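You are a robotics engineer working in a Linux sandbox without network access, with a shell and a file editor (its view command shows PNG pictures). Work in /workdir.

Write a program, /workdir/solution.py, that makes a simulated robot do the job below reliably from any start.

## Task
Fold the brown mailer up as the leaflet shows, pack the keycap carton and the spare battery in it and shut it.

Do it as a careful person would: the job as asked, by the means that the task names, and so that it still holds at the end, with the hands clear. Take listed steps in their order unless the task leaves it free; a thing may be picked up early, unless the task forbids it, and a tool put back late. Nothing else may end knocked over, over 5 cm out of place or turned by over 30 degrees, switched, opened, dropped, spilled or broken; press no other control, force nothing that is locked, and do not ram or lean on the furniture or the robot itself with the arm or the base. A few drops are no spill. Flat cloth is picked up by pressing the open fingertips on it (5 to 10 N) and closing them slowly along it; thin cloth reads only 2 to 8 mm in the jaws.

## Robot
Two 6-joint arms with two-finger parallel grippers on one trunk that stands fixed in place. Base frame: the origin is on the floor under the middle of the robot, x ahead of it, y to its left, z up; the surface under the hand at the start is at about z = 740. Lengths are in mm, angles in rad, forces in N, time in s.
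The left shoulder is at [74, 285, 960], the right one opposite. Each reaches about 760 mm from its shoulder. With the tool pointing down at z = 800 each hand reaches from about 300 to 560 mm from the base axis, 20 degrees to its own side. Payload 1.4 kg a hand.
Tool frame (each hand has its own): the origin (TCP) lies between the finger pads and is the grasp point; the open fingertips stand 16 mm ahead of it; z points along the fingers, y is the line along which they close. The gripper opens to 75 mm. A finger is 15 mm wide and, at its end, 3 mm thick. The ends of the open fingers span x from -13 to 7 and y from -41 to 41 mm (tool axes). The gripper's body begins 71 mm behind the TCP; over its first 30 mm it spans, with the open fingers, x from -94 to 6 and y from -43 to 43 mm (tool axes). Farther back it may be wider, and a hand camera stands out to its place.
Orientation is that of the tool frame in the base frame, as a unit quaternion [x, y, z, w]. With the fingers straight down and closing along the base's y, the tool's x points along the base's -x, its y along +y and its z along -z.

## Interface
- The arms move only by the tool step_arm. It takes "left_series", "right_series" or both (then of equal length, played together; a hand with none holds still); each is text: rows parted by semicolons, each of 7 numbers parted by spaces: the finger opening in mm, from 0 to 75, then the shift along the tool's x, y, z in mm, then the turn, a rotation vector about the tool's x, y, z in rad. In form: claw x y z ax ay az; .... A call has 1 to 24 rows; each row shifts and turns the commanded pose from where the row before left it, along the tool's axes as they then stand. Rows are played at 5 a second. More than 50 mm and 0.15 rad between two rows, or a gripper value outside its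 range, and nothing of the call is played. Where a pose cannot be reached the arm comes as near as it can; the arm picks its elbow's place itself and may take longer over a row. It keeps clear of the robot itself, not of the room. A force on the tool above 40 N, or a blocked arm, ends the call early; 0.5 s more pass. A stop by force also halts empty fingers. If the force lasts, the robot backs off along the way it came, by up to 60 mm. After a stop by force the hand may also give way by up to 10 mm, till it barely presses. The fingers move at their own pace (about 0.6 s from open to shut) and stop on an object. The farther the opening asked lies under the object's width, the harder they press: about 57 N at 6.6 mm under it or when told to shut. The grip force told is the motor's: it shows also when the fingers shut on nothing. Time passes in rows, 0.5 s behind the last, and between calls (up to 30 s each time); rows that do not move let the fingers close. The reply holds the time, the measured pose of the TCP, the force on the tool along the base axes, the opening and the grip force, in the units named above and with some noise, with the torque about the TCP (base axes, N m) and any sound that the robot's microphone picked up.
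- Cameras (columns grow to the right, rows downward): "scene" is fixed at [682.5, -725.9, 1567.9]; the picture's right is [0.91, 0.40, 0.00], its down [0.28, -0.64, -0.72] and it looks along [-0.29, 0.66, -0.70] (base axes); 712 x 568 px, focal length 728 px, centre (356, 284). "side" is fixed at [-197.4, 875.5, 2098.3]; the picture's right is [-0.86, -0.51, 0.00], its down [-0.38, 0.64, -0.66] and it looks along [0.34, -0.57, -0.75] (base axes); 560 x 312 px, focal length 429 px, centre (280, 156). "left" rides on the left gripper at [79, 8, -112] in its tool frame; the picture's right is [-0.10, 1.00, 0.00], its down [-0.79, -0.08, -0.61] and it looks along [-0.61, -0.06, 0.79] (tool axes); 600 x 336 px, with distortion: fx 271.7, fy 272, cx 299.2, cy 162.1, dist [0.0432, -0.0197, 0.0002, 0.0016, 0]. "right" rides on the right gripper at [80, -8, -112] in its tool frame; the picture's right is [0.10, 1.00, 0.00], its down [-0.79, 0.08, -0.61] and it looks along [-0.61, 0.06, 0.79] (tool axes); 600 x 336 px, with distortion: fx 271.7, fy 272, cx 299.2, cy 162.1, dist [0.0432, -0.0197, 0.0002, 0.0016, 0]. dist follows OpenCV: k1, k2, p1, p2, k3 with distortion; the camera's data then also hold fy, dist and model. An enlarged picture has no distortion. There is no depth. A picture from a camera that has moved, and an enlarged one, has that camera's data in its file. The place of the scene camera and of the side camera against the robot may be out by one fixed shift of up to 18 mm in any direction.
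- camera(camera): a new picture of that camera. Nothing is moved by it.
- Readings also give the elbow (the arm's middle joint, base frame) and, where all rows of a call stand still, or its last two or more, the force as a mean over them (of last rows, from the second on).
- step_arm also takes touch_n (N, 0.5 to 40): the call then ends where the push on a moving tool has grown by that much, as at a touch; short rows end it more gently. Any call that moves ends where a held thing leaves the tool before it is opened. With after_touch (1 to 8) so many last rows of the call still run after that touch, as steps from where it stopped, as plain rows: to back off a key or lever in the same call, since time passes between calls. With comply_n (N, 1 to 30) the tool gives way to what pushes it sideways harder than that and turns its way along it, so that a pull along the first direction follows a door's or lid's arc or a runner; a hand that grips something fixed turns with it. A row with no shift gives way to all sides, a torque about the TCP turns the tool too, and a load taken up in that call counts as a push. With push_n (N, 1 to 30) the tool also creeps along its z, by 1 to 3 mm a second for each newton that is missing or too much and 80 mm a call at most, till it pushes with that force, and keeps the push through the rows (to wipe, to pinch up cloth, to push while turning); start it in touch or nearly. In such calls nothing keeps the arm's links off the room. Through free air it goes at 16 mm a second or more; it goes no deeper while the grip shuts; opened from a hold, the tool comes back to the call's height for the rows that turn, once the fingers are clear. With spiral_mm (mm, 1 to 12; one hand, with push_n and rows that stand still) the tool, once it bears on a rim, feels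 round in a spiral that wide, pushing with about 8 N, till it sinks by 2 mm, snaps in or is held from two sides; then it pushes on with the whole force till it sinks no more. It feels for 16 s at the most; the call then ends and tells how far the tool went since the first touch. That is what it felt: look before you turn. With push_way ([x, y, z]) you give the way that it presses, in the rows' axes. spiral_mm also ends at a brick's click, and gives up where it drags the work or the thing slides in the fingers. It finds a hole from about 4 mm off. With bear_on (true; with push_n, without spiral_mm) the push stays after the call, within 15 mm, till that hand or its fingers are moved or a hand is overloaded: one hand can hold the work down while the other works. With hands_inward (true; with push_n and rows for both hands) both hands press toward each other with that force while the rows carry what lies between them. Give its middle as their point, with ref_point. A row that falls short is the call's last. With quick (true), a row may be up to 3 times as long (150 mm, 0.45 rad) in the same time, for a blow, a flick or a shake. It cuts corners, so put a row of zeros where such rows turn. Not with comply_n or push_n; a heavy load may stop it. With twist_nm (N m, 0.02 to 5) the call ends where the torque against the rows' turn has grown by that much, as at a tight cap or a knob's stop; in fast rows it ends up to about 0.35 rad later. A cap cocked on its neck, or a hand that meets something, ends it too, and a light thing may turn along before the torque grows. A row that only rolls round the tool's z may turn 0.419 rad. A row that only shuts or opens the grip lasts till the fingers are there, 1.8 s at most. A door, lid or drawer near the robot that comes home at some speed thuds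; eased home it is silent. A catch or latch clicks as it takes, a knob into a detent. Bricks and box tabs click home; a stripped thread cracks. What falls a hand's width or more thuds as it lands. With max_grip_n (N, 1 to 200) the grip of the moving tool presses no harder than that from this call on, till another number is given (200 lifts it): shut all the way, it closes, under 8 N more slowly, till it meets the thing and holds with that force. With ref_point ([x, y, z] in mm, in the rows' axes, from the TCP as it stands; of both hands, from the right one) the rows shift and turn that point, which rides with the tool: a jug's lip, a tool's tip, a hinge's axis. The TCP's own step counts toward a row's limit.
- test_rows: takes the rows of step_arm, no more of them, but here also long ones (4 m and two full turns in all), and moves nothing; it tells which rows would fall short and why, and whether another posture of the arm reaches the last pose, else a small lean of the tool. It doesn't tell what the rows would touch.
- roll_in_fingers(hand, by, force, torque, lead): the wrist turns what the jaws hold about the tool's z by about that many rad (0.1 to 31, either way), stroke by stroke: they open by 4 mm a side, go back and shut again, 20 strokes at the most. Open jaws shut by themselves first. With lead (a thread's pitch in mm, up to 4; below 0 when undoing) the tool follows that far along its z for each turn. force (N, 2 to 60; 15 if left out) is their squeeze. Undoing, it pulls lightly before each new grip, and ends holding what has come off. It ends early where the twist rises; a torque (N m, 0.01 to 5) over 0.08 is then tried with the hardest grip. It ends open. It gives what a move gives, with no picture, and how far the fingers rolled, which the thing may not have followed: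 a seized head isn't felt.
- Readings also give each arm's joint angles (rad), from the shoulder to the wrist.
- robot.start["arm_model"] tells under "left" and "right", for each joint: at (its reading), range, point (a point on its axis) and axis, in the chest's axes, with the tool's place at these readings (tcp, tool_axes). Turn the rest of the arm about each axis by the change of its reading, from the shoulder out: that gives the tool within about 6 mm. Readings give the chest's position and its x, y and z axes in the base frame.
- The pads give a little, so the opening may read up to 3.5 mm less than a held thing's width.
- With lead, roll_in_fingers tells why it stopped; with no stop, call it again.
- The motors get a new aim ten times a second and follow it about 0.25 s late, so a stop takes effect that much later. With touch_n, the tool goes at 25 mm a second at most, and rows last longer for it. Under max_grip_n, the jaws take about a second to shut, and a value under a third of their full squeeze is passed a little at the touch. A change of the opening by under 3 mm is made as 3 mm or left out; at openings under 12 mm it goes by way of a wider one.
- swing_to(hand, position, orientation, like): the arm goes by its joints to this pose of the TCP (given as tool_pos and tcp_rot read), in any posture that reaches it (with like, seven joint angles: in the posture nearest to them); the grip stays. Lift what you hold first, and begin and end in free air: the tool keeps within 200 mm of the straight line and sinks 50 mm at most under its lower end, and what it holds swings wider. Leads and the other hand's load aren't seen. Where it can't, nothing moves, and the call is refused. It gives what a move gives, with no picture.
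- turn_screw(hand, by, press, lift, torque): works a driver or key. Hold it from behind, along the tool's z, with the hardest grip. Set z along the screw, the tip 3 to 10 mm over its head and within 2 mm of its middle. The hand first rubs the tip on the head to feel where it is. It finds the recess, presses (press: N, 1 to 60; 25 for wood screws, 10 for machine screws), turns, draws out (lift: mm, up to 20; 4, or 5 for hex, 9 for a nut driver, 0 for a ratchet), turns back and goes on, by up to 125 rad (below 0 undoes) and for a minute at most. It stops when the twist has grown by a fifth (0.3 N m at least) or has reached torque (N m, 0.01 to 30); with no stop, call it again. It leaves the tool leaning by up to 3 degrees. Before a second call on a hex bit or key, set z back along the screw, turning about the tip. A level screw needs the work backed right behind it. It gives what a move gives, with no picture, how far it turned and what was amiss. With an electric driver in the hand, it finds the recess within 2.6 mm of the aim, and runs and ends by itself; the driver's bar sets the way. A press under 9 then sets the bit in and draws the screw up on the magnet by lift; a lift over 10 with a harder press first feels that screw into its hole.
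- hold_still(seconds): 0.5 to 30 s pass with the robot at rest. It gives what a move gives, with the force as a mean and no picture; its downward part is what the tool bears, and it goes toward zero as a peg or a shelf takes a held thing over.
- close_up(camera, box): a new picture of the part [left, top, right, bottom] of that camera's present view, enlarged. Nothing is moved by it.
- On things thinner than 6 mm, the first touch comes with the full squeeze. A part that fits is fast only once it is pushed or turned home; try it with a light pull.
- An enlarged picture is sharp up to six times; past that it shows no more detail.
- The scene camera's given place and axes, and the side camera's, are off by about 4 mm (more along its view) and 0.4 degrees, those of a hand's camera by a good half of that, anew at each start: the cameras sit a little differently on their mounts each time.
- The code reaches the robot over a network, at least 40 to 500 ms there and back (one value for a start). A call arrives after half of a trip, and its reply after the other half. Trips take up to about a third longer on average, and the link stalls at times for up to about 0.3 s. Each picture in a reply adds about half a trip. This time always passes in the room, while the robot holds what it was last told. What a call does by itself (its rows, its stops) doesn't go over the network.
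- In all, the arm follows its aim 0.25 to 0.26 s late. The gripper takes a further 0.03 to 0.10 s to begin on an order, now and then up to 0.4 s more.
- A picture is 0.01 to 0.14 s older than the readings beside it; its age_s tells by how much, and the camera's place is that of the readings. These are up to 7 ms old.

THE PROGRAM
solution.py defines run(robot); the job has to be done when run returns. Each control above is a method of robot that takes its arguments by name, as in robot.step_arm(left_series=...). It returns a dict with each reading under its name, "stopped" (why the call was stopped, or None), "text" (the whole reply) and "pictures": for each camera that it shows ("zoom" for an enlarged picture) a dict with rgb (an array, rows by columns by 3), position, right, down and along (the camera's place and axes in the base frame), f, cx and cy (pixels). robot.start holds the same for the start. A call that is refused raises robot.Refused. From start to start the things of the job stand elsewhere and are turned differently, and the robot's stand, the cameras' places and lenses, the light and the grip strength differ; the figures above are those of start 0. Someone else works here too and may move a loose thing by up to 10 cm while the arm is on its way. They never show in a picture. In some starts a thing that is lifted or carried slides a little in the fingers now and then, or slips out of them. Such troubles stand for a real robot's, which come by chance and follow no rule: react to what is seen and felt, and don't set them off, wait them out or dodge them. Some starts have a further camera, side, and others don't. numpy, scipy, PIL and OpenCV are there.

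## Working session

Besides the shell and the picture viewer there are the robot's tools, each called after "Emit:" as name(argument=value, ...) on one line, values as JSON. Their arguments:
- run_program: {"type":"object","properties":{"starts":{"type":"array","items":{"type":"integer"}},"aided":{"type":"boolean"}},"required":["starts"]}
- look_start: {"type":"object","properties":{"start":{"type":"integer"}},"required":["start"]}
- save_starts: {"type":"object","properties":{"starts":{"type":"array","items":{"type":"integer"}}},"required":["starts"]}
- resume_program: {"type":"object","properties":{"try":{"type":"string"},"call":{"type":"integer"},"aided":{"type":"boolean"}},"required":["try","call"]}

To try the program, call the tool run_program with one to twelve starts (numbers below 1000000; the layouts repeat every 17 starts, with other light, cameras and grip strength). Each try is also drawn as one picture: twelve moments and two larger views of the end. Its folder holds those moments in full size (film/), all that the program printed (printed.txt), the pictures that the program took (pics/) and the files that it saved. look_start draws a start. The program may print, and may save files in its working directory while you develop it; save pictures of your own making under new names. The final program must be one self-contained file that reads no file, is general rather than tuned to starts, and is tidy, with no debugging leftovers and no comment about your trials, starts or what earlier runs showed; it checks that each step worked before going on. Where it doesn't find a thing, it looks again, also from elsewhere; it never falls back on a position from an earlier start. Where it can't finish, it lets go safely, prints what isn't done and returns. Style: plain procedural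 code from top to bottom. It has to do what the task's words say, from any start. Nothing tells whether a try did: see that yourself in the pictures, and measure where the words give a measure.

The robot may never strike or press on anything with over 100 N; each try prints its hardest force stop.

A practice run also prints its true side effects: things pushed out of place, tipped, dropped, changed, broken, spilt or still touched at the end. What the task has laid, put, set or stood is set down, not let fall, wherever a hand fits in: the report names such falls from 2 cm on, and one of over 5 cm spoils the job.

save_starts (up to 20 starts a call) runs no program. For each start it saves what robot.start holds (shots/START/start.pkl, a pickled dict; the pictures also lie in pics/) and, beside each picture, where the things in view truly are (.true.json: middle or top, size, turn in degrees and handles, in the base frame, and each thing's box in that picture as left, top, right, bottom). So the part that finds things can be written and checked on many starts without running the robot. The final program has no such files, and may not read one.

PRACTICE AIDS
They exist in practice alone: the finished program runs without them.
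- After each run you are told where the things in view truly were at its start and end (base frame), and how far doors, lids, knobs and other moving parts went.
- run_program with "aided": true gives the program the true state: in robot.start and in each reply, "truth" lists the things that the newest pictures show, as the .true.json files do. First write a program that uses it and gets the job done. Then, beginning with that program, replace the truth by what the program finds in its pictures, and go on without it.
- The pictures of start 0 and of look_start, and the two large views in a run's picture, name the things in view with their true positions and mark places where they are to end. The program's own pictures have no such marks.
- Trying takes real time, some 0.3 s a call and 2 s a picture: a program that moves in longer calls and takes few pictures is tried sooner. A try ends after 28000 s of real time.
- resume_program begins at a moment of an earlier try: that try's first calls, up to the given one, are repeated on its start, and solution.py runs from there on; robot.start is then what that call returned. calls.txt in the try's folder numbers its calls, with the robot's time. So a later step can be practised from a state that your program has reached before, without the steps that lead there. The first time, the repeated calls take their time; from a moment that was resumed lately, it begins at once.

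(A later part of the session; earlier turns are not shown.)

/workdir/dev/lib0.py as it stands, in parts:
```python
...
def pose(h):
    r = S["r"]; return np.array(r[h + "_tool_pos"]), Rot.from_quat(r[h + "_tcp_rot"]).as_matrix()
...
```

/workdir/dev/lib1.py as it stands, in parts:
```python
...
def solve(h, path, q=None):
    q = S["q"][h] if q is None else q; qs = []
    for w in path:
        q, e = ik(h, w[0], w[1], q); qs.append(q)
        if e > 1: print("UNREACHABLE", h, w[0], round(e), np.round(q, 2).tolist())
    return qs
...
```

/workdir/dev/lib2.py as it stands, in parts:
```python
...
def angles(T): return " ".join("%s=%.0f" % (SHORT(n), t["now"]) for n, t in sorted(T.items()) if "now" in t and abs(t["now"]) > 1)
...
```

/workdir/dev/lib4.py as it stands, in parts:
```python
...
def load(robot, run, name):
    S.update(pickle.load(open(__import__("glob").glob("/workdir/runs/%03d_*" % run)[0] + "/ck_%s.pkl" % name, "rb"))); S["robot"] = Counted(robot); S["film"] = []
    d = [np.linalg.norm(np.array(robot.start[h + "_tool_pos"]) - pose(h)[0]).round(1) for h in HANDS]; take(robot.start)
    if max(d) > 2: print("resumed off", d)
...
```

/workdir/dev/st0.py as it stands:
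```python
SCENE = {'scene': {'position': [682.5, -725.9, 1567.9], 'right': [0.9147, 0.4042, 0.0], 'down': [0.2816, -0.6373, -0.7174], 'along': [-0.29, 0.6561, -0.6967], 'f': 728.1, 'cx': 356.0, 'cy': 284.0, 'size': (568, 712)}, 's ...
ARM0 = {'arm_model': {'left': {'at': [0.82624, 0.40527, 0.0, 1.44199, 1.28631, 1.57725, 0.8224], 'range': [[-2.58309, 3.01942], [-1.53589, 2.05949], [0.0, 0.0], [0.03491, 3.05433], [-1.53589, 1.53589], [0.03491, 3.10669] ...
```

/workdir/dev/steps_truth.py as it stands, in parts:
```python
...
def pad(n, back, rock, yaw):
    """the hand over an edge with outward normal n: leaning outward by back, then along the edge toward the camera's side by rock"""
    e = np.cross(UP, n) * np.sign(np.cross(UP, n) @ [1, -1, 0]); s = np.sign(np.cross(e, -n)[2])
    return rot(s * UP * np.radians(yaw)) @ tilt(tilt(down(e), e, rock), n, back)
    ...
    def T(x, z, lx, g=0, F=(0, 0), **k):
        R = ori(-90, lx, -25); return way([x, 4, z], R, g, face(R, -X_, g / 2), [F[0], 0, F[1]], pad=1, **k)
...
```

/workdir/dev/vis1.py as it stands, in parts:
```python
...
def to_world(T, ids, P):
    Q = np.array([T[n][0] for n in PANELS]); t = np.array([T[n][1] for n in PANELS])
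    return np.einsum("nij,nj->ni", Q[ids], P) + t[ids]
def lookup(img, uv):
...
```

```bash
mkdir -p /workdir/src; cd /workdir; cat > src/a_base.py <<'E'
"""Fold the brown mailer, pack the keycap carton and the spare battery in it and shut it.

Lengths are in mm, forces in N and angles in degrees, except joint angles (rad). The mailer's frame has its origin
under the middle of its floor, X along the floor's long side and Y toward the lid. Work is described for the right
end of the mailer and mirrored for the left end: the "work" hand is the one at that end, the other one is "hold".
"""
import cv2
import numpy as np
from scipy.spatial.transform import Rotation

HANDS = ("left", "right")
TABLE = 740.0
EX, EY, UP = np.eye(3)
ZERO = np.zeros(3)
TIP = np.array([0.0, 0.0, 16.0])
JOINTS = [0, 1, 3, 4, 5, 6]
STIFFNESS = np.array([80.0, 80.0, 80.0, 10.0, 10.0, 10.0])
FRICTION_LAG = np.radians([0.3, 0.67, 0.6, 0.4, 0.43, 0.36])

S = {}


class Trouble(Exception):
    """A step did not go as planned."""


# ---------------------------------------------------------------- geometry

def unit(v):
    return np.asarray(v, float) / np.linalg.norm(v)


def cos_sin(angle):
    return np.cos(np.radians(angle)), np.sin(np.radians(angle))


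def heading(angle):
    return np.array([*cos_sin(angle), 0.0])


def wrap(angle, period=360):
    return (angle + period / 2) % period - period / 2


def cross(a, b):
    a, b = np.asarray(a, float), np.asarray(b, float)
    return a[..., [1, 2, 0]] * b[..., [2, 0, 1]] - a[..., [2, 0, 1]] * b[..., [1, 2, 0]]


def rot(vector):
    return cv2.Rodrigues(np.asarray(vector, float))[0]


def turn(axis, angle):
    return rot(unit(axis) * np.radians(angle))


def rotvec(R):
    return Rotation.from_matrix(R).as_rotvec()


def frame(z, x):
    z = unit(z)
    x = unit(x - z * np.dot(x, z))
    return np.column_stack([x, cross(z, x), z])


def tilt(R, toward, angle):
    return turn(cross(UP, toward), angle) @ R


def ori(roll, lean_x=0, lean_y=0):
    """The tool pointing down with its camera toward the heading roll, then its wrist leant toward +X and +Y."""
    R = frame(-UP, heading(roll))
    lean = np.tan(np.radians([lean_x, lean_y, 0]))
    return tilt(R, lean, np.degrees(np.arctan(np.linalg.norm(lean)))) if lean.any() else R


def fingertip(R, toward, off):
    """In tool axes, the point beside the tip's middle on the side that faces toward."""
    return TIP + [0, np.sign(R[:, 1] @ toward) * off, 0]


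# ---------------------------------------------------------------- arms

def load_arm(start, h):
    model, chest = start["arm_model"][h], np.array(start["chest position"])
    u, _, v = np.linalg.svd(np.array(model["tool_axes"]).T)
    limits = np.array(model["range"])[JOINTS]
    limits[2, 0] += 0.15
    return dict(at=np.array(model["at"])[JOINTS], limits=limits, points=np.array(model["point"])[JOINTS] + chest,
                axes=[unit(model["axis"][j]) for j in JOINTS], p=np.array(model["tcp"]) + chest, R=u @ v)


def chain(h, q):
    """The tool's pose, and a point on and the direction of each joint's axis."""
    arm = S["arm"][h]
    R, t, points, axes = np.eye(3), ZERO, [], []
    for point, axis, angle in zip(arm["points"], arm["axes"], q - arm["at"]):
        points.append(R @ point + t)
        axes.append(R @ axis)
        Q = rot(axis * angle)
        R, t = R @ Q, t + R @ (point - Q @ point)
    return R @ arm["p"] + t, R @ arm["R"], np.array(points), np.array(axes)


def fk(h, q):
    return chain(h, q)[:2]


def ik(h, p, R, q, rounds=40):
    limits = S["arm"][h]["limits"]
    for _ in range(rounds):
        now_p, now_R, points, axes = chain(h, q)
        miss = np.r_[p - now_p, 200 * rotvec(R @ now_R.T)]
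        if np.linalg.norm(miss) < 0.02:
            break
        J = np.vstack([cross(axes, now_p - points).T, 200 * axes.T])
        step = np.linalg.solve(J.T @ J + 20 * np.eye(6), J.T @ miss)
        q = np.clip(q + step * min(1, 0.5 / max(np.abs(step).max(), 1e-9)), limits[:, 0], limits[:, 1])
    return q, np.linalg.norm(miss)


def levers(h, q, at):
    """Joint torque (N m) for each newton at the tool point at."""
    p, R, points, axes = chain(h, q)
    return cross(axes, (p + R @ at - points) / 1000)


def call(control, **arguments):
    reply = getattr(S["robot"], control)(**arguments)
    S["read"].update(reply)
    S["clicks"] += str(reply.get("heard") or "").count("click")
    return reply


def read_pose(h):
    return np.array(S["read"][h + "_tool_pos"]), Rotation.from_quat(S["read"][h + "_tcp_rot"]).as_matrix()


def read_joints(h):
    return ik(h, *read_pose(h), np.array(S["read"][h + "_joint angles"])[JOINTS])[0]


def offsets(h):
    """What has to be added to the joints' readings to get their true angles."""
    return np.radians(S["x"][SLOT[h]:SLOT[h] + 6])


def gap(role):
    return S["read"][hand(role) + "_grip_width"]


def resync(h):
    S["q"][h] = read_joints(h) + offsets(h)
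    S["aim"][h] = S["q"][h]
    S["sent"][h] = S["q"][h] - offsets(h)
    S["slide"][h] = np.zeros(6)
    S["push"][h] = ZERO
    S["command"][h] = read_pose(h)


def hand(role):
    return role if role in HANDS else HANDS[(S["side"] > 0) == (role == "work")]


def work_axes():
    return S["frame"][1] * [S["side"], 1, 1]


def use_frame(pose):
    S["frame"] = np.array([pose[0], pose[1], TABLE]), turn(UP, pose[2])


def spot(p, R, grip=None, at=TIP, push=ZERO, **pace):
    """A waypoint in the base frame: the tool point at is at p and pushes on what it touches with the force push."""
    return dict(p=np.array(p, float), R=R, grip=grip, at=np.array(at, float), push=np.array(push, float), **pace)


def way(p, R, grip=None, at=TIP, push=ZERO, **pace):
    """The same in the mailer's frame, mirrored while the left end is worked on."""
    B, mirror = work_axes(), np.array([1, S["side"], 1])
    return spot(S["frame"][0] + B @ p, B @ R * mirror, grip, at * mirror, B @ push, **pace)


def where(role, at=TIP):
    h = hand(role)
    p, R = fk(h, read_joints(h) + offsets(h))
    return work_axes().T @ (p + R @ at - S["frame"][0])


def pushing(role):
    """The force that the fingertips put on what they touch, from how far the soft joints give way."""
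    h = hand(role)
    q = read_joints(h)
    give = (S["sent"][h] - FRICTION_LAG * S["slide"][h] - q) / FRICTION_LAG
    J = levers(h, q, TIP) / (STIFFNESS * FRICTION_LAG)[:, None]
    return work_axes().T @ np.linalg.lstsq(J, give, rcond=None)[0]


def straight(h, ways, mm):
    """Joint angles, push and grip for each row of straight lines through the waypoints."""
    track, q, push, grip = [], S["q"][h], S["push"][h], S["grip"][h]
    for w in ways:
        new_grip = grip if w["grip"] is None else w["grip"]
        at = w["at"] + EY * np.sign(w["at"][1]) * (grip - new_grip) / 2 * w.get("on_pad", False)
        p, R = fk(h, q)
        p, swing = p + R @ at, rotvec(w["R"] @ R.T)
        rows = w.get("rows") or int(np.ceil(max(
            np.linalg.norm(w["p"] - p) / w.get("mm", mm) - 0.05, np.linalg.norm(swing) / 0.11,
            np.linalg.norm(w["push"] - push) / 4, abs(new_grip - grip) / 25, 1)))
        for t in np.arange(1, rows + 1) / rows:
            row_R, row_at = rot(swing * t) @ R, at + (w["at"] - at) * t
            q, miss = ik(h, p + (w["p"] - p) * t - row_R @ row_at, row_R, q)
            if miss > 6:
                raise Trouble("the %s arm cannot reach" % h)
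            row_push = push + (w["push"] - push) * t
            track.append((q, levers(h, q, row_at) @ row_push / STIFFNESS, grip + (new_grip - grip) * t, row_push))
        push, grip = w["push"], new_grip
    return track


def send(poses, **options):
    """Plays rows of (position, axes, grip); tells why they stopped, if they did."""
    for first in range(0, len(next(iter(poses.values()))), 24):
        series = {}
        for h, rows in poses.items():
            text = []
            for p, R, grip in rows[first:first + 24]:
                old_p, old_R = S["command"][h]
                text.append("%.1f %.3f %.3f %.3f %.5f %.5f %.5f" % (grip, *old_R.T @ (p - old_p), *rotvec(old_R.T @ R)))
                S["command"][h], S["grip"][h] = (p, R), grip
            series[h + "_series"] = ";".join(text)
        reply = call("step_arm", **series, **options)
        if reply["stopped"] or "out of reach" in reply["text"]:
            return reply["stopped"] or "out of reach"
    return None


def play(tracks, **options):
    """Commands the joints beyond their goals by what friction and the wanted push will take away."""
    poses = {h: [] for h in tracks}
    for k in range(max(map(len, tracks.values()))):
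        legs = {}
        for h, track in tracks.items():
            q, give, grip, push = track[min(k, len(track) - 1)]
            limits = S["arm"][h]["limits"]
            S["slide"][h] = np.clip(S["slide"][h] + (q + give - S["aim"][h]) / 0.002, -1, 1)
            S["q"][h], S["aim"][h], S["push"][h] = q, q + give, push
            S["sent"][h] = np.clip(q + give + FRICTION_LAG * S["slide"][h] - offsets(h), limits[:, 0] + 0.01, limits[:, 1] - 0.01)
            (p0, R0), (p1, R1) = (poses[h][-1] if poses[h] else S["command"][h])[:2], fk(h, S["sent"][h])
            legs[h] = p0, R0, p1 - p0, rotvec(R1 @ R0.T), grip
        parts = int(np.ceil(max(max(np.linalg.norm(leg[2]) / 48, np.linalg.norm(leg[3]) / 0.145, 1) for leg in legs.values())))
        for h, (p0, R0, shift, swing, grip) in legs.items():
            poses[h] += [(p0 + shift * t, rot(swing * t) @ R0, grip) for t in np.arange(1, parts + 1) / parts]
    stop = send(poses, **options)
    if stop:
        for h in HANDS:
            resync(h)
        raise Trouble(stop)


def move(mm=30, options={}, **ways):
    """Straight lines through the waypoints given for each hand."""
    play({hand(role): straight(hand(role), path, mm) for role, path in ways.items()}, **options)


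def posture(h, w):
    """Joint angles for a waypoint, with the elbow up, and by how much they miss it."""
    arm = S["arm"][h]
    out = w["p"] - arm["points"][0]
    guess = np.array([np.arctan2(out[1], out[0]) * arm["axes"][0][2], 0.8, 1.5, 0.7, 1.57, 0])
    return ik(h, w["p"] - w["R"] @ w["at"], w["R"], guess, 100)


def swing(**goals):
    """To one waypoint for each hand, turning the joints evenly."""
    tracks = {}
    for role, w in goals.items():
        h = hand(role)
        q, miss = posture(h, w)
        if miss > 6:
            raise Trouble("the %s arm cannot reach" % h)
        along = np.linspace(S["q"][h], q, 9)
        poses = [fk(h, a) for a in along]
        length = max(max(np.linalg.norm(a[0] - b[0]) / 40, np.linalg.norm(rotvec(a[1].T @ b[1])) / 0.125) for a, b in zip(poses, poses[1:]))
        grip = S["grip"][h] if w["grip"] is None else w["grip"]
        tracks[h] = [(a, np.zeros(6), grip, ZERO) for a in np.linspace(S["q"][h], q, int(8 * length) + 2)[1:]]
    play(tracks)


def wait(seconds):
    call("hold_still", seconds=seconds)


E
cat > src/b_model.py <<'E'
# ---------------------------------------------------------------- the mailer's shape

def panel_outlines():
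    """For each panel of the flat blank: its parent, a point on its crease, the way out from it and its outline."""
    def both_sides(half):
        return half + [(-x, y) for x, y in half[::-1]]

    panels = {
        "floor": (None, None, None, both_sides([(86, -54), (88.3, -54), (88.3, 54), (86, 54)])),
        "front": ("floor", (0, -54), (0, -1), both_sides([(0.1, -103.6), (5.5, -105), (9.3, -109), (10.8, -114.7), (85, -114.7), (85, -54)])),
        "back": ("floor", (0, 54), (0, 1), both_sides([(85, 54), (85, 115)])),
        "lid": ("back", (0, 115), (0, 1), both_sides([(76.7, 115), (76.7, 220)])),
        "tuck": ("lid", (0, 220), (0, 1), both_sides([(73, 220), (73, 252), (71.3, 261), (66.5, 268.5), (59, 273.5), (50, 275.3)]))}
    ear = [(85, 57), (131.8, 57), (135, 60.4), (135, 97), (109.8, 111.4), (85, 112.9)]
    wing = [(76.7, 118), (86, 119.5), (94, 123.5), (102, 130), (129, 162.3), (129, 195.2), (76.7, 213.8)]
    inner = [(156.1, -51.4), (215.3, -48.4), (215.3, -38), (218, -36), (218, -21), (215.3, -19)]
    for sign, end in ((1, "right "), (-1, "left ")):
        for name, parent, outline in (
                ("front ear", "front", [(x, -y) for x, y in ear[::-1]]), ("back ear", "back", ear), ("wing", "lid", wing),
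                ("outer", "floor", [(88.3, -55.4), (149.3, -55.4), (149.3, 55.4), (88.3, 55.4)]),
                ("top", end + "outer", [(149.3, -51.6), (156.1, -51.6), (156.1, 51.6), (149.3, 51.6)]),
                ("inner", end + "top", inner + [(x, -y) for x, y in inner[::-1]])):
            panels[end + name] = parent, (sign * outline[0][0], 0), (sign, 0), [(sign * x, y) for x, y in outline][::sign]
    return panels


PANELS = panel_outlines()
NAMES = list(PANELS)
SLOTS = [[(sx * x, sy * y) for x, y in ((79.6, 17.2), (84.3, 17.2), (84.3, 39.8), (79.6, 39.8))][::-sx * sy] for sx in (-1, 1) for sy in (-1, 1)]


def border_points(ring, step=4):
    """Points along an outline, with the outward direction at each."""
    ring, points = np.array(ring, float), []
    for a, b in zip(ring, np.roll(ring, -1, 0)):
        count = int(np.linalg.norm(b - a) / step)
        points += [[*(a + (b - a) * (i + 0.5) / count), *unit(b - a)[::-1] * [1, -1]] for i in range(count)]
    return np.array(points)


def rim_table():
    """Rows of panel number, x, y, outward x, y and whether it is the panel's own crease; and masks of the panels' faces."""
    rows, faces = [], np.zeros((len(NAMES), 420, 460), np.uint8)
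    for i, (name, (parent, at, out, outline)) in enumerate(PANELS.items()):
        cv2.fillPoly(faces[i], [np.round((np.array(outline) + [230, 130]) * 8).astype(np.int32)], 1, shift=3)
        for point in np.vstack([border_points(ring) for ring in [outline] + (SLOTS if parent is None else [])]):
            if not any(abs((point[:2] - c[1]) @ c[2]) < 0.3 for c in PANELS.values() if c[0] == name):
                rows.append([i, *point, parent is not None and abs((point[:2] - at) @ out) < 0.3])
    return np.array(rows), faces


def carried_by():
    """carried[i, j] is 1 where panel i turns with the crease of panel j."""
    carried = np.eye(len(NAMES))
    for i, name in enumerate(NAMES[1:], 1):
        carried[i] += carried[NAMES.index(PANELS[name][0])]
    return carried[:, 1:]


RIM, FACES = rim_table()
CARRIED = carried_by()


def folded(angles, R=np.eye(3), p=ZERO):
    """Each panel's turn and shift for these crease angles; the flat card's middle plane is at z = 1.5."""
    poses = {"floor": (R, p)}
    for name, (parent, at, out, _) in list(PANELS.items())[1:]:
        Q, crease, (R, p) = turn([out[1], -out[0], 0], angles.get(name, 0)), np.array([*at, 1.5]), poses[parent]
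        poses[name] = R @ Q, R @ (crease - Q @ crease) + p
    return poses


E
cat > src/c_see.py <<'E'
# ---------------------------------------------------------------- seeing
# One vector S["x"] holds all that is estimated: for each arm six joint offsets and six errors of its camera's mount,
# six errors of the scene camera's place, the mailer's x, y and yaw, and the angles of its creases.

SLOT = {"left": 0, "right": 12, "scene": 24}
BOX = 30
CREASE = {name: BOX + 3 + i for i, name in enumerate(NAMES[1:])}
SIZE = BOX + 3 + len(CREASE)
FIRST_DOUBT = np.array(([2.0] * 6 + [1.5] * 3 + [0.25] * 3) * 2 + [10.0] * 3 + [0.4] * 3)
BINS = 8


def make_view(picture, camera):
    """A picture's colours as logarithms, where it shows the dark hands, its edges, and the camera's mount."""
    logs = cv2.GaussianBlur(np.log(picture["rgb"].astype(np.float32) + 8), (0, 0), 0.7)
    colour = np.dstack([logs.mean(2), 6 * (logs[..., 0] - logs[..., 1]), 4 * (logs[..., 1] - logs[..., 2])])
    smooth = cv2.GaussianBlur(colour, (0, 0), 1.5)
    tint = smooth[..., 1] / 6 + smooth[..., 2] / 4
    dark = cv2.morphologyEx(((smooth[..., 0] < 4.45) & (tint < 0.36)).astype(np.uint8), cv2.MORPH_OPEN, np.ones((5, 5)))
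    view = dict(camera=camera, rgb=picture["rgb"], colour=colour, tint=tint, dark=cv2.dilate(dark, np.ones((9, 9))) > 0,
                f=np.array([picture["f"], picture.get("fy", picture["f"])]), centre=np.array([picture["cx"], picture["cy"]]),
                lens=picture.get("dist", [0] * 5), p=np.array(picture["position"], float), doubt=0.02,
                R=np.column_stack([picture[axis] for axis in ("right", "down", "along")]))
    if camera in HANDS:
        p, R = read_pose(camera)
        view.update(q=read_joints(camera), p=R.T @ (view["p"] - p), R=R.T @ view["R"],
                    doubt=0.08 + 0.04 * np.linalg.norm(S["push"][camera]))
    return aim_view(view, S["x"])


def twist(axis, point):
    return np.radians(np.hstack([cross(point, axis), axis]))


def aim_view(view, x, own=np.zeros(6)):
    """Puts the camera where the estimate has it; notes how it moves with each of its parameters."""
    k = SLOT[view["camera"]]
    errors, p, R, twists = np.r_[x[k:k + 6] + own, x[k + 6:k + 12]], ZERO, np.eye(3), []
    if view["camera"] in HANDS:
        p, R, points, axes = chain(view["camera"], view["q"] + np.radians(errors[:6]))
        errors, twists = errors[6:], [twist(axes, points)]
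    view["eye"] = p + R @ (view["p"] + errors[:3])
    view["axes"] = R @ rot(np.radians(errors[3:6])) @ view["R"]
    view["twists"] = np.vstack(twists + [np.hstack([R.T, np.zeros((3, 3))]), twist(R.T, view["eye"])])
    return view


def project(view, points):
    """Pixel positions, and whether they lie in the picture and clear of the hands."""
    d = (points - view["eye"]) @ view["axes"]
    ahead = d[..., 2] > 0.5 * np.linalg.norm(d, axis=-1)
    x, y = np.moveaxis(d[..., :2] / np.where(ahead, d[..., 2], 1e4)[..., None], -1, 0)
    k1, k2, p1, p2, k3 = view["lens"]
    r2 = x * x + y * y
    scale = 1 + r2 * (k1 + r2 * (k2 + r2 * k3)) + 2 * (p1 * y + p2 * x)
    uv = view["centre"] + view["f"] * np.stack([x * scale + p2 * r2, y * scale + p1 * r2], -1)
    inside = (uv > 3).all(-1) & (uv < np.array(view["dark"].shape[::-1]) - 3).all(-1)
    return uv, ahead & inside & ~view["dark"][pixel(view, uv)]


def pixel(view, uv):
    rows, columns = view["dark"].shape
    return np.clip(uv[..., 1], 0, rows - 1).astype(int), np.clip(uv[..., 0], 0, columns - 1).astype(int)


def sample(image, uv):
    flat = uv.reshape(-1, 2).astype(np.float32) - 0.5
    padded = np.vstack([flat, np.zeros((500 - len(flat) % 500, 2), np.float32)]).reshape(-1, 500, 2)
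    values = cv2.remap(image, padded[..., 0], padded[..., 1], cv2.INTER_LINEAR, borderMode=cv2.BORDER_REPLICATE)
    return values.reshape(-1, *image.shape[2:])[:len(flat)].reshape(uv.shape[:-1] + image.shape[2:])


def panel_poses(x):
    poses = folded({name: x[i] for name, i in CREASE.items()}, turn(UP, x[BOX + 2]), np.array([x[BOX], x[BOX + 1], TABLE]))
    return np.array([R for R, _ in poses.values()]), np.array([p for _, p in poses.values()])


def visible_edges(x, eye):
    """The cut edges and bent creases that can be seen from eye: their panels, points and directions."""
    Q, t = panel_poses(x)
    panel, crease = RIM[:, 0].astype(int), RIM[:, 5] > 0
    local_eye = np.einsum("pji,pj->pi", Q, eye - t) - 1.5 * UP
    flat, out = np.c_[RIM[:, 1:3], 0 * panel], np.c_[RIM[:, 3:5], 0 * panel]
    sight = local_eye[panel] - flat
    near, facing = np.sign(sight[:, 2:]) * UP, (sight * out).sum(1)
    bend = np.radians(x[BOX + 2 + panel]) * crease
    outside = (sight[:, 2] < 0) | (facing * np.sin(bend) > sight[:, 2] * np.cos(bend))
    corner = out * np.sin(bend / 2)[:, None] - UP * np.cos(bend / 2)[:, None]
    groups = [(~crease, near), (~crease & (facing > 0), -near), ((bend > 0.7) & outside, corner)]
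    index = np.concatenate([np.flatnonzero(use) for use, _ in groups])
    panel, flat = panel[index], flat[index] + 1.5 * (UP + np.vstack([off[use] for use, off in groups]))
    points = np.einsum("nij,nj->ni", Q[panel], flat) + t[panel]
    rays = (points - eye) @ Q
    share = -local_eye[:, 2:] / np.where(abs(rays[..., 2]) < 1e-6, 1e-6, rays[..., 2])
    hit = np.clip(local_eye[:, None, :2] + share[..., None] * rays[..., :2] + [230.5, 130.5], 0, [459, 419]).astype(int)
    before = (share > 0) & ((1 - share) * np.linalg.norm(points - eye, axis=1) > 4) & (abs(local_eye[:, 2:] + rays[..., 2]) > 1.6)
    seen = ~(before & (FACES[np.arange(len(Q))[:, None], hit[..., 1], hit[..., 0]] > 0)).any(0)
    return panel[seen], points[seen], np.einsum("nij,nj->ni", Q[panel], cross(UP, out[index]))[seen]


def in_picture(view, x):
    """The visible edge points that fall in the picture, with their pixels and their directions there."""
    panel, points, along = visible_edges(x, view["eye"])
    uv, ok = project(view, points)
    step = project(view, points[ok] + along[ok])[0] - uv[ok]
    return panel[ok], points[ok], uv[ok], step / (np.linalg.norm(step, axis=1)[:, None] + 1e-9)


def edge_offsets(view, uv, along, width):
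    """How far across each of the model's edges the picture shows one, within about width pixels; and how surely."""
    offsets_tried = np.arange(-np.ceil(3 * width) - 1, np.ceil(3 * width) + 1.1, 0.5)
    probes = uv[:, None] + offsets_tried[:, None] * (along[:, ::-1] * [1, -1])[:, None]
    profile = sum(sample(view["colour"], probes + k * along[:, None]) for k in (-2, 0, 2)) / 3
    strength = np.linalg.norm(profile[:, 4:] - profile[:, :-4], axis=2) * ~view["dark"][pixel(view, probes[:, 2:-2])]
    strength = np.minimum(strength, 0.5) ** 2
    weight = (strength / (strength.max(1, keepdims=True) + 0.01)) ** 1.5 * np.exp(-0.5 * (offsets_tried[2:-2] / width) ** 2)
    total = weight.sum(1)
    return weight @ offsets_tried[2:-2] / (total + 1e-9), total / (total + 0.3)


def edge_rows(view, x, width, seen_at=None):
    """The edges' misses in pixels, their weights, and how they change with the estimate."""
    panel, points, uv, along = in_picture(view, x)
    across = along[:, ::-1] * [1, -1]
    if seen_at is None:
        miss, weight = edge_offsets(view, uv, along, width)
        weight = weight / np.sqrt(1 + (2 * miss / width) ** 2)
    else:
        miss, weight = ((project(view, carry(points, x[BOX:BOX + 3], seen_at))[0] - uv) * across).sum(1), np.ones(len(uv))
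    slope = np.stack([((project(view, points + 0.1 * e)[0] - uv) * across).sum(1) for e in np.eye(3)], 1) * 10
    wrench = np.hstack([slope, cross(points, slope)])
    Q, t = panel_poses(x)
    creases = [twist(Q[i] @ [out[1], -out[0], 0], Q[i] @ [*at, 1.5] + t[i]) for i, (_, at, out, _) in list(enumerate(PANELS.values()))[1:]]
    J, k = np.zeros((len(uv), SIZE)), SLOT[view["camera"]]
    J[:, k:k + len(view["twists"])] = -wrench @ view["twists"].T
    J[:, BOX:BOX + 3] = np.c_[slope[:, :2], wrench @ twist(UP, t[0])]
    J[:, BOX + 3:] = wrench @ np.array(creases).T * CARRIED[panel]
    return J, miss, weight / max(width, 2) ** 2


def carry(points, old, new):
    """Points that ride along as the mailer goes from one pose to another."""
    return (points - [old[0], old[1], 0]) @ turn(UP, new[2] - old[2]).T + [new[0], new[1], 0]


def fit(views, doubt, widths=(3, 3, 2, 2, 1.5, 1.5, 1, 1, 1), learn=False):
    """Draws the estimate onto the pictures' edges; doubt is how far the mailer's pose and angles may be out."""
    count = SIZE + 6 * len(views)
    prior = np.diag(1 / np.r_[np.ones(BOX), doubt, np.repeat([view["doubt"] for view in views], 6)] ** 2)
    prior[:BOX, :BOX] = np.linalg.inv(S["doubt"])
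    first = np.r_[S["x"], np.zeros(count - SIZE)]
    x = first.copy()
    for width in widths:
        H, pull = prior.copy(), prior @ (first - x)
        for i, view in enumerate(views):
            own, k = slice(SIZE + 6 * i, SIZE + 6 * i + 6), SLOT[view["camera"]]
            rows, miss, weight = edge_rows(aim_view(view, x, x[own]), x, width, view.get("seen at") if width > 4 else None)
            J = np.hstack([rows, np.zeros((len(rows), count - SIZE))])
            J[:, own] = rows[:, k:k + 6]
            H += J.T @ (J * weight[:, None])
            pull += J.T @ (weight * miss)
        x += np.linalg.solve(H, pull)
    spread = np.linalg.inv(H)
    S["x"][BOX:] = x[BOX:SIZE]
    if learn:
        S["x"][:BOX], S["doubt"] = x[:BOX], spread[:BOX, :BOX]
    return np.sqrt(np.diag(spread))[BOX:SIZE]


def evidence(view, reach):
    """For each direction, from -1 to 1 at each pixel: does an edge run that way within reach pixels?"""
    if reach not in view:
        smooth = cv2.GaussianBlur(view["colour"], (0, 0), 0.8)
        dx, dy = cv2.Sobel(smooth, -1, 1, 0) / 8, cv2.Sobel(smooth, -1, 0, 1) / 8
        xx, xy, yy = [cv2.GaussianBlur((a * b).sum(2) * ~view["dark"], (0, 0), 1.2) for a, b in ((dx, dx), (dx, dy), (dy, dy))]
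        maps = []
        for c, s in zip(*cos_sin(np.arange(BINS) * 360 / BINS)):
            lined_up = np.sqrt(np.maximum(float(c) * (yy - xx) - 2 * float(s) * xy - 0.6 * (xx + yy), 0) / 0.4)
            near = cv2.dilate(lined_up, cv2.getStructuringElement(cv2.MORPH_ELLIPSE, (2 * reach - 1,) * 2))
            maps.append(cv2.GaussianBlur(np.clip(np.log2(near / 0.025 + 1e-3), -1, 1), (0, 0), 0.5 * reach))
        view[reach] = np.array(maps)
    return view[reach]


def direction_bin(along):
    return np.round(np.arctan2(along[..., 1], along[..., 0]) / np.pi * BINS).astype(int) % BINS


def agreement(views, x, reach=2):
    """For each panel, the edge evidence along it and the number of its points in view."""
    total, count = np.zeros(len(NAMES)), np.zeros(len(NAMES))
    for view in views:
        panel, _, uv, along = in_picture(view, x)
        total += np.bincount(panel, evidence(view, reach)[(direction_bin(along), *pixel(view, uv))], len(NAMES))
        count += np.bincount(panel, minlength=len(NAMES))
    return total, count


def top_view(view, image, grid):
    uv, ok = project(view, grid)
    return sample(image, uv), ok


def table_grid(height, cell):
    x, y = np.meshgrid(np.arange(0, 900, cell), np.arange(-750, 750, cell), indexing="ij")
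    return np.dstack([x, y, np.full(x.shape, TABLE + height)])


def outline_scores(view, yaws, cell=4):
    """How well the flat blank's outline fits this picture, for each yaw and each place of its middle on the table."""
    colour, ok = top_view(view, cv2.GaussianBlur(view["colour"], (0, 0), 1), table_grid(2, cell))
    card = cv2.GaussianBlur(colour @ np.float32([-0.5, 1, -0.5]), (0, 0), 1)
    slope = np.dstack([cv2.Sobel(card, -1, 0, 1), cv2.Sobel(card, -1, 1, 0)]) / 8
    slope *= (cv2.erode(ok.astype(np.uint8), np.ones((3, 3))) / (np.linalg.norm(slope, axis=2) + 0.03))[..., None]
    blank, scores = np.pad(FACES.max(0), ((160, 0), (60, 60))).astype(np.float32), []
    blank = cv2.resize(cv2.morphologyEx(blank, cv2.MORPH_CLOSE, np.ones((5, 5))), None, fx=1 / cell, fy=1 / cell, interpolation=cv2.INTER_AREA).T
    for yaw in yaws:
        turned = cv2.warpAffine(blank, cv2.getRotationMatrix2D((len(blank) // 2,) * 2, float(yaw), 1), blank.shape)
        edges = [cv2.Sobel(turned, -1, 0, 1) / 8, cv2.Sobel(turned, -1, 1, 0) / 8]
        scores.append(sum(cv2.filter2D(slope[..., i], -1, edges[i], borderType=cv2.BORDER_CONSTANT) for i in (0, 1)))
    return np.array(scores)


def best_pose(scores, yaws, cell=4):
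    k, i, j = np.unravel_index(scores.argmax(), scores.shape)
    return np.array([i * cell, j * cell - 750, yaws[k]], float)


E
cat > dev/off2.py <<'E'
"""offline: the sources with recorded pictures"""
import sys, glob, pickle, time
for f in ('a_base', 'b_model', 'c_see'): exec(open('/workdir/src/%s.py' % f).read())
exec(open('/workdir/dev/st0.py').read())
np.set_printoptions(precision=1, suppress=True, linewidth=200)
TN = {"front wall": "front", "back wall": "back", "lid": "lid", "tuck flap": "tuck"}
for w in ("left ", "right "): TN.update({w + "front ear": w + "front ear", w + "back ear": w + "back ear", w + "lid wing": w + "wing", w + "outer wall": w + "outer", w + "wall top": w + "top", w + "inner wall": w + "inner"})
def reset(start):
    S.update(arm={h: load_arm(start, h) for h in HANDS}, x=np.zeros(SIZE), doubt=np.diag(FIRST_DOUBT ** 2), push={h: ZERO for h in HANDS}, read={})
def old_view(rec):
    tag, c, pic, tr, st = rec
    for h in HANDS:
        q, (p, R), g = st[h]; S["read"].update({h + "_tool_pos": p, h + "_tcp_rot": Rotation.from_matrix(R).as_quat(), h + "_joint angles": np.insert(q, 2, 0), h + "_grip_width": g})
    return make_view(pic, c)
def true_x(tr, x=None):
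    x = S["x"].copy() if x is None else x.copy(); T = {t['name']: t for t in tr}; b = T.get('brown mailer')
    if b: x[BOX:BOX + 3] = *b['centre'][:2], b['yaw']
    for n, t in T.items():
        if 'now' in t: x[CREASE[TN[n[13:]]]] = t['now']
    return x
def draw(view, x=None, scale=1):
    im = cv2.resize(np.ascontiguousarray(view["rgb"][:, :, ::-1]), None, fx=scale, fy=scale, interpolation=cv2.INTER_CUBIC)
    panel, _, uv, along = in_picture(view, S["x"] if x is None else x); e = evidence(view, 2)[(direction_bin(along), *pixel(view, uv))]
    for (u, v), k in zip(uv, e): cv2.circle(im, (int(u * scale), int(v * scale)), 1, (0, 255, 0) if k > 0 else (255, 0, 0), -1)
    return im
def montage(ims, cols, W=None):
    W = W or 1500 // cols; ims = [cv2.resize(i, (W, int(i.shape[0] * W / i.shape[1])), interpolation=cv2.INTER_AREA) for i in ims]; rows = []
    for k in range(0, len(ims), cols):
        r = ims[k:k + cols]; c = np.zeros((max(i.shape[0] for i in r), W * cols, 3), 'u1')
        for j, i in enumerate(r): c[:i.shape[0], j * W:j * W + W] = i
        rows.append(c)
    cv2.imwrite('/workdir/pics/v.png', np.vstack(rows))
E
cat > dev/a9.py <<'E'
exec(open('/workdir/dev/off2.py').read())
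yaws = np.arange(-180, 180, 4)
for d in sorted(glob.glob('runs/067_*')):
    F = pickle.load(open(d + '/film.pkl', 'rb')); reset(pickle.load(open(d + '/start.pkl', 'rb'))); t0 = time.time()
    x = S["x"]
    for f in F: x = true_x(f[3], x)
    V = [old_view(f) for f in F[:7]]; sc = [outline_scores(v, yaws) for v in V]
    tot = sum(np.array([cv2.dilate(s, np.ones((9, 9))) for s in c]) for c in sc); b = best_pose(tot, yaws)
    far = abs(wrap(yaws - b[2])) > 20
    print(d[-2:], x[BOX:BOX + 3], b - x[BOX:BOX + 3], '%.0f %.0f' % (tot.max(), tot[far].max()), ' '.join('%s%s%.0f' % (v["camera"][0], (best_pose(s, yaws) - x[BOX:BOX + 3]).astype(int), s.max()) for v, s in zip(V, sc)), '%.1f' % (time.time() - t0))
E
python3 dev/a9.py
```

```text
t0 [357. -96. -88.] [-21.  -6.   0.] 1219 703 l[-9 -2  0]88 r[-9 -2  0]194 s[-13  10   0]284 l[ -9 -10   0]159 r[-13  -6   0]170 l[-21  -2   0]147 r[-5 -2  0]179 6.1
t1 [ 420. -156. -156.] [0. 6. 4.] 924 517 l[268  74 264]98 r[12 26  4]125 s[-12 -18   0]119 l[16 -6  4]124 r[-4 14  4]152 l[ 4 -6  4]165 r[ 0 22  4]175 5.9
10 [520. 129.  13.] [ -8. -11.  -1.] 1230 637 l[ 8 -3 -1]155 r[ -8 -19  -1]110 s[-4  5 -1]276 l[-4  1 -1]197 r[ -4 -15  -1]149 l[ 4 -3 -1]166 r[ 0 -3 -1]177 6.1
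12 [ 503. -194.    7.] [-19. -12.   1.] 1168 591 l[-35  -4  -3]115 r[-7  0  1]207 s[ -7 -20   1]190 l[-35   0  -3]152 r[-15   0   1]182 l[-31   0  -3]161 r[-3 -4  1]186 5.8
13 [412. -75. -77.] [-12. -11.   1.] 1071 575 l[-12  13  -3]158 r[-12 -23   1]125 s[ -4 -15   1]202 l[-20  13  -3]186 r[-16 -35   1]98 l[-4 -3 -3]207 r[  4 -15   1]199 5.8
14 [ 399. -141.  -43.] [-11.  -1.  -1.] 1157 534 l[-11 -13  -1]101 r[1 7 3]170 s[  5 -17  -1]236 l[-7 -9 -1]154 r[-7 11 -1]165 l[-11 -13  -1]175 r[-7 15 -1]166 5.7
15 [ 270. -117.  -57.] [-2. -1.  1.] 882 386 l[502 -53  -7]82 r[10  3  1]142 s[14 -5  1]117 l[2 7 1]131 r[10 11 -3]154 l[-2  7  1]144 r[ 2 19 -3]135 6.0
t2 [ 425.   -9. -160.] [15. -5. -4.] 1008 558 l[ 7 -9 -4]108 r[31 -5 -4]178 s[-5  3  0]163 l[ 3 -9  0]139 r[ 27 -17  -4]184 l[ -1 -21   0]143 r[19  3 -4]169 5.9
t4 [ 448.   54. -148.] [ 0. 12.  0.] 1095 582 l[12 32  0]143 r[16  4  0]183 s[  8 -12   0]139 l[ 4 32  0]141 r[16 -4  0]178 l[ 4 12  4]186 r[16 12  0]166 5.8
t5 [495.   5. 118.] [17. -3. -2.] 770 467 l[37  9  6]123 r[33 -3 -2]144 s[13  5 -2]160 l[41 13  6]122 r[ 25 -11  -2]141 l[17 -7  6]142 r[21 13 -2]112 5.8
t7 [460.  38. -42.] [-24.  -4.  -2.] 1090 691 l[-16   8  -2]186 r[-32 -20   2]112 s[-8 12 -2]162 l[-12   4  -2]179 r[-24   0  -2]118 l[-8  4 -2]216 r[-12  -8   2]147 5.8
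t9 [355. -53. -68.] [ 1. 11.  0.] 990 539 l[-15  27   0]109 r[-11  -5   0]167 s[17 15  0]170 l[-27  27   0]114 r[-3 11 -4]183 l[-11  23   0]137 r[-11   3   0]142 6.1
```

```bash
cd /workdir; cat >> src/c_see.py <<'E'
def find_blank(views):
    """Searches the whole table for the flat blank, and notes where each picture alone would put it."""
    yaws = np.arange(-180, 180, 4)
    total = sum(np.array([cv2.dilate(layer, np.ones((9, 9))) for layer in outline_scores(view, yaws)]) for view in views)
    S["x"][BOX:BOX + 3] = best_pose(total, yaws)
    return total.max() / total[abs(wrap(yaws - S["x"][BOX + 2])) > 20].max()


def fit_blank(views):
    """Fits the flat blank's pose, and with it what is wrong in the joints' readings and the cameras' mounts."""
    pose, yaws = S["x"][BOX:BOX + 3], S["x"][BOX + 2] + np.arange(-10, 11, 2)
    nearby = np.linalg.norm(table_grid(0, 4)[..., :2] - pose[:2], axis=2) < 60
    for view in views:
        view["seen at"] = best_pose(outline_scores(aim_view(view, S["x"]), yaws) * nearby, yaws)
    fit(views, np.r_[50, 50, 10, np.full(len(CREASE), 0.1)], (5, 4, 4, 4, 3, 3, 3, 2, 2, 1.5, 1.5, 1, 1, 1), learn=True)


E
cat > dev/a10.py <<'E'
exec(open('/workdir/dev/off2.py').read())
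for d in sorted(glob.glob('runs/067_*'))[int(sys.argv[1])::2]:
    F = pickle.load(open(d + '/film.pkl', 'rb')); reset(pickle.load(open(d + '/start.pkl', 'rb'))); t0 = time.time()
    x = S["x"]
    for f in F: x = true_x(f[3], x)
    V = [old_view(f) for f in F]; find_blank(V[2:7]); fit_blank(V)
    A = [agreement([v], S["x"]) for v in V]
    dev = []
    for v in V:
        if v["camera"] in HANDS:
            tip = lambda: fk(v["camera"], v["q"] + offsets(v["camera"]))[0] - v["eye"]
            e = v["eye"].copy(), v["axes"].copy(); aim_view(v, S["x"]); dev.append(np.linalg.norm(e[0] + e[1] @ v["axes"].T @ tip() - v["eye"] - tip()))
    print(d[-2:], S["x"][BOX:BOX + 3] - x[BOX:BOX + 3], 'L', S["x"][:6], S["x"][6:12], 'R', S["x"][12:18], S["x"][18:24], 'S', S["x"][24:30], '\n   ', ' '.join('%.0f' % (100 * a.sum() / n.sum()) for a, n in A), 'dev', np.array(dev).max().round(1), np.mean(dev).round(1), '%.1f' % (time.time() - t0))
    pickle.dump((S["x"], S["doubt"]), open(d + '/cal.pkl', 'wb'))
print(np.sqrt(np.diag(S["doubt"])).round(2).tolist())
E
export OMP_NUM_THREADS=1 OPENBLAS_NUM_THREADS=1; python3 dev/a10.py 0 > /tmp/o0 & python3 dev/a10.py 1 > /tmp/o1; wait; cat /tmp/o0 /tmp/o1
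```

```text
t0 [-1.  -0.8 -0.8] L [ 1.2 -1.   1.3 -1.9  2.   1.2] [-2.2 -0.7 -2.  -0.  -0.2  0. ] R [-0.4 -0.7  1.4 -1.3 -0.3  1.5] [-0.5  1.3 -0.4 -0.  -0.1 -0.1] S [ 3.5 -1.7 -9.1 -0.3  0.1 -0.5] 
    69 61 48 71 63 73 65 62 54 47 51 59 24 44 50 70 79 67 dev 1.4 0.7 8.5
10 [-6.4 -0.5  0.2] L [ 0.  -0.3  1.1  0.  -0.3  0.9] [-1.3 -3.   1.8  0.  -0.1  0.2] R [-0.2 -0.8  1.1  0.1 -0.7 -1. ] [-0.1 -1.7 -1.1  0.  -0.2  0.1] S [ -5.9  -1.7 -11.4   0.    0.2  -0.2] 
    68 44 72 69 71 75 72 81 65 72 84 62 73 50 75 57 58 80 dev 1.2 0.6 8.3
13 [-4.8  5.6  0.6] L [-0.9 -0.8  1.6  0.2 -0.7  1.6] [ 1.2 -0.4 -2.5  0.2 -0.3  0. ] R [-0.1 -0.9  1.4 -1.  -2.8  0.1] [-0.7  1.1 -2.  -0.1 -0.1 -0.1] S [-0.4 12.2 -4.3  0.3 -0.1  0.2] 
    42 67 28 60 71 60 73 60 47 50 59 56 40 46 53 65 83 71 dev 1.8 0.8 8.2
15 [-8.4 -2.2 -0.9] L [ 1.3 -0.3  0.7 -0.8  0.3 -1.2] [-2.1 -3.5  0.4  0.1 -0.2  0.2] R [-0.  -0.6  1.1  1.3  1.  -0.2] [-1.6 -0.8  0.6 -0.1  0.   0.1] S [-9.8 -1.9 -5.1  0.1  0.1 -0.9] 
    71 57 72 77 76 52 66 51 54 69 53 57 27 58 48 73 80 64 dev 1.0 0.6 8.4
t4 [-9.  -0.2  0.2] L [-0.3 -0.7  1.8 -0.4 -1.8 -3.3] [-0.9  0.3 -1.4  0.2 -0.3  0. ] R [ 0.2 -0.3  1.   1.   0.1 -1. ] [ 4.9 -0.6 -2.3 -0.1 -0.1  0. ] S [-13.    0.4 -10.8   0.3   0.   -0.1] 
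    61 41 40 54 53 68 35 70 48 37 68 49 62 46 69 51 64 58 dev 1.6 0.8 8.4
t7 [ 1.   1.  -0.2] L [-0.3 -0.8  1.5 -1.9 -0.1  0. ] [ 1.5 -0.1 -1.8 -0.  -0.1  0. ] R [ 0.2 -1.3  1.7 -2.8 -0.1  1.3] [ 3.3 -0.7 -1.3  0.   0.1  0. ] S [ 3.4 -7.1 -5.9  0.  -0.2 -0. ] 
    59 49 72 46 60 60 61 67 52 72 77 65 66 44 64 42 68 77 dev 1.7 0.9 8.3
[0.18, 0.24, 0.28, 0.16, 0.09, 0.27, 0.41, 0.59, 0.65, 0.07, 0.08, 0.23, 0.17, 0.28, 0.35, 0.19, 0.08, 0.27, 0.44, 0.59, 0.74, 0.07, 0.07, 0.23, 2.94, 1.57, 2.08, 0.11, 0.1, 0.17]
t1 [-11.7  -2.   -0.5] L [ 1.3 -1.2  1.8 -0.9  1.4 -1.4] [ 1.1  1.1  0.4  0.2 -0.1 -0. ] R [ 0.1 -0.4  1.5  1.   1.2  4.3] [-2.   3.2  1.9  0.  -0.  -0.1] S [  4.4 -10.4 -18.9   0.3  -0.2  -0.4] 
    8 60 46 42 59 49 63 35 74 52 53 82 13 82 35 57 75 80 dev 1.4 0.6 7.9
12 [-0.4  2.7  0.5] L [ 0.1 -1.8  2.3 -2.   1.2  2.5] [ 3.7 -1.2 -3.5  0.3 -0.1  0. ] R [ 0.  -0.4  0.9 -1.4 -0.7  1.6] [-2.1  0.1  3.2 -0.2 -0.   0. ] S [ 8.4  4.5 -7.   0.4 -0.3 -0. ] 
    32 72 42 43 65 48 72 28 71 25 23 75 18 73 30 62 63 74 dev 2.1 0.8 7.9
14 [-6.1 -0.6  0.4] L [ 1.2 -0.2  0.4 -0.2  1.8  1.9] [ 1.5 -0.6 -0.5 -0.  -0.1  0. ] R [ 0.5 -0.9  1.7 -0.6  1.3  1.4] [ 1.   0.1 -0.1 -0.1 -0.1  0. ] S [ -9.6   7.5 -13.6  -0.1   0.3  -0.1] 
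    36 67 63 70 70 55 62 67 67 64 57 62 33 70 65 71 74 68 dev 1.6 0.7 7.8
t2 [-12.8  -4.8  -0.6] L [ 1.2 -0.7  1.7  0.1  0.9  1.7] [ 0.6 -1.5  0.5  0.  -0.1  0.1] R [-0.4 -0.7  1.4  1.7 -0.4 -4. ] [ 2.9  0.4 -4.1  0.1  0.1 -0.1] S [ -2.4 -13.4 -15.6  -0.1  -0.1  -0.5] 
    37 45 11 60 59 63 38 42 54 27 46 52 40 45 48 57 68 44 dev 1.4 0.7 8.4
t5 [-17.   -0.6   0.1] L [ 1.6 -0.4  0.9  2.5  1.6 -3.7] [-1.4 -0.1  0.4 -0.2  0.1  0.1] R [ 0.5 -0.7  1.3  2.1  0.2 -2.5] [-0.1 -0.4 -2.  -0.   0.1 -0. ] S [-13.9   7.   -6.5  -0.4   0.3   0.4] 
    36 57 62 43 60 67 62 57 73 69 56 53 50 53 72 48 74 64 dev 1.3 0.7 8.3
t9 [ 0.6 -0.3 -0. ] L [-0.7 -1.1  1.7 -2.2 -2.2  0.1] [-2.4 -1.8 -0.1  0.1  0.1  0.1] R [ 0.9 -1.3  1.5 -2.   1.8 -0.7] [ 1.7 -2.  -3.3  0.1 -0.   0.1] S [ -4.4  -1.6 -11.8  -0.2   0.2   0.3] 
    71 71 71 61 79 54 75 68 74 72 75 61 53 61 64 67 78 74 dev 1.7 0.9 8.3
[0.16, 0.24, 0.3, 0.17, 0.09, 0.27, 0.44, 0.58, 0.65, 0.07, 0.08, 0.23, 0.16, 0.27, 0.31, 0.17, 0.09, 0.27, 0.46, 0.59, 0.69, 0.08, 0.08, 0.23, 2.91, 1.73, 3.05, 0.15, 0.14, 0.16]
```

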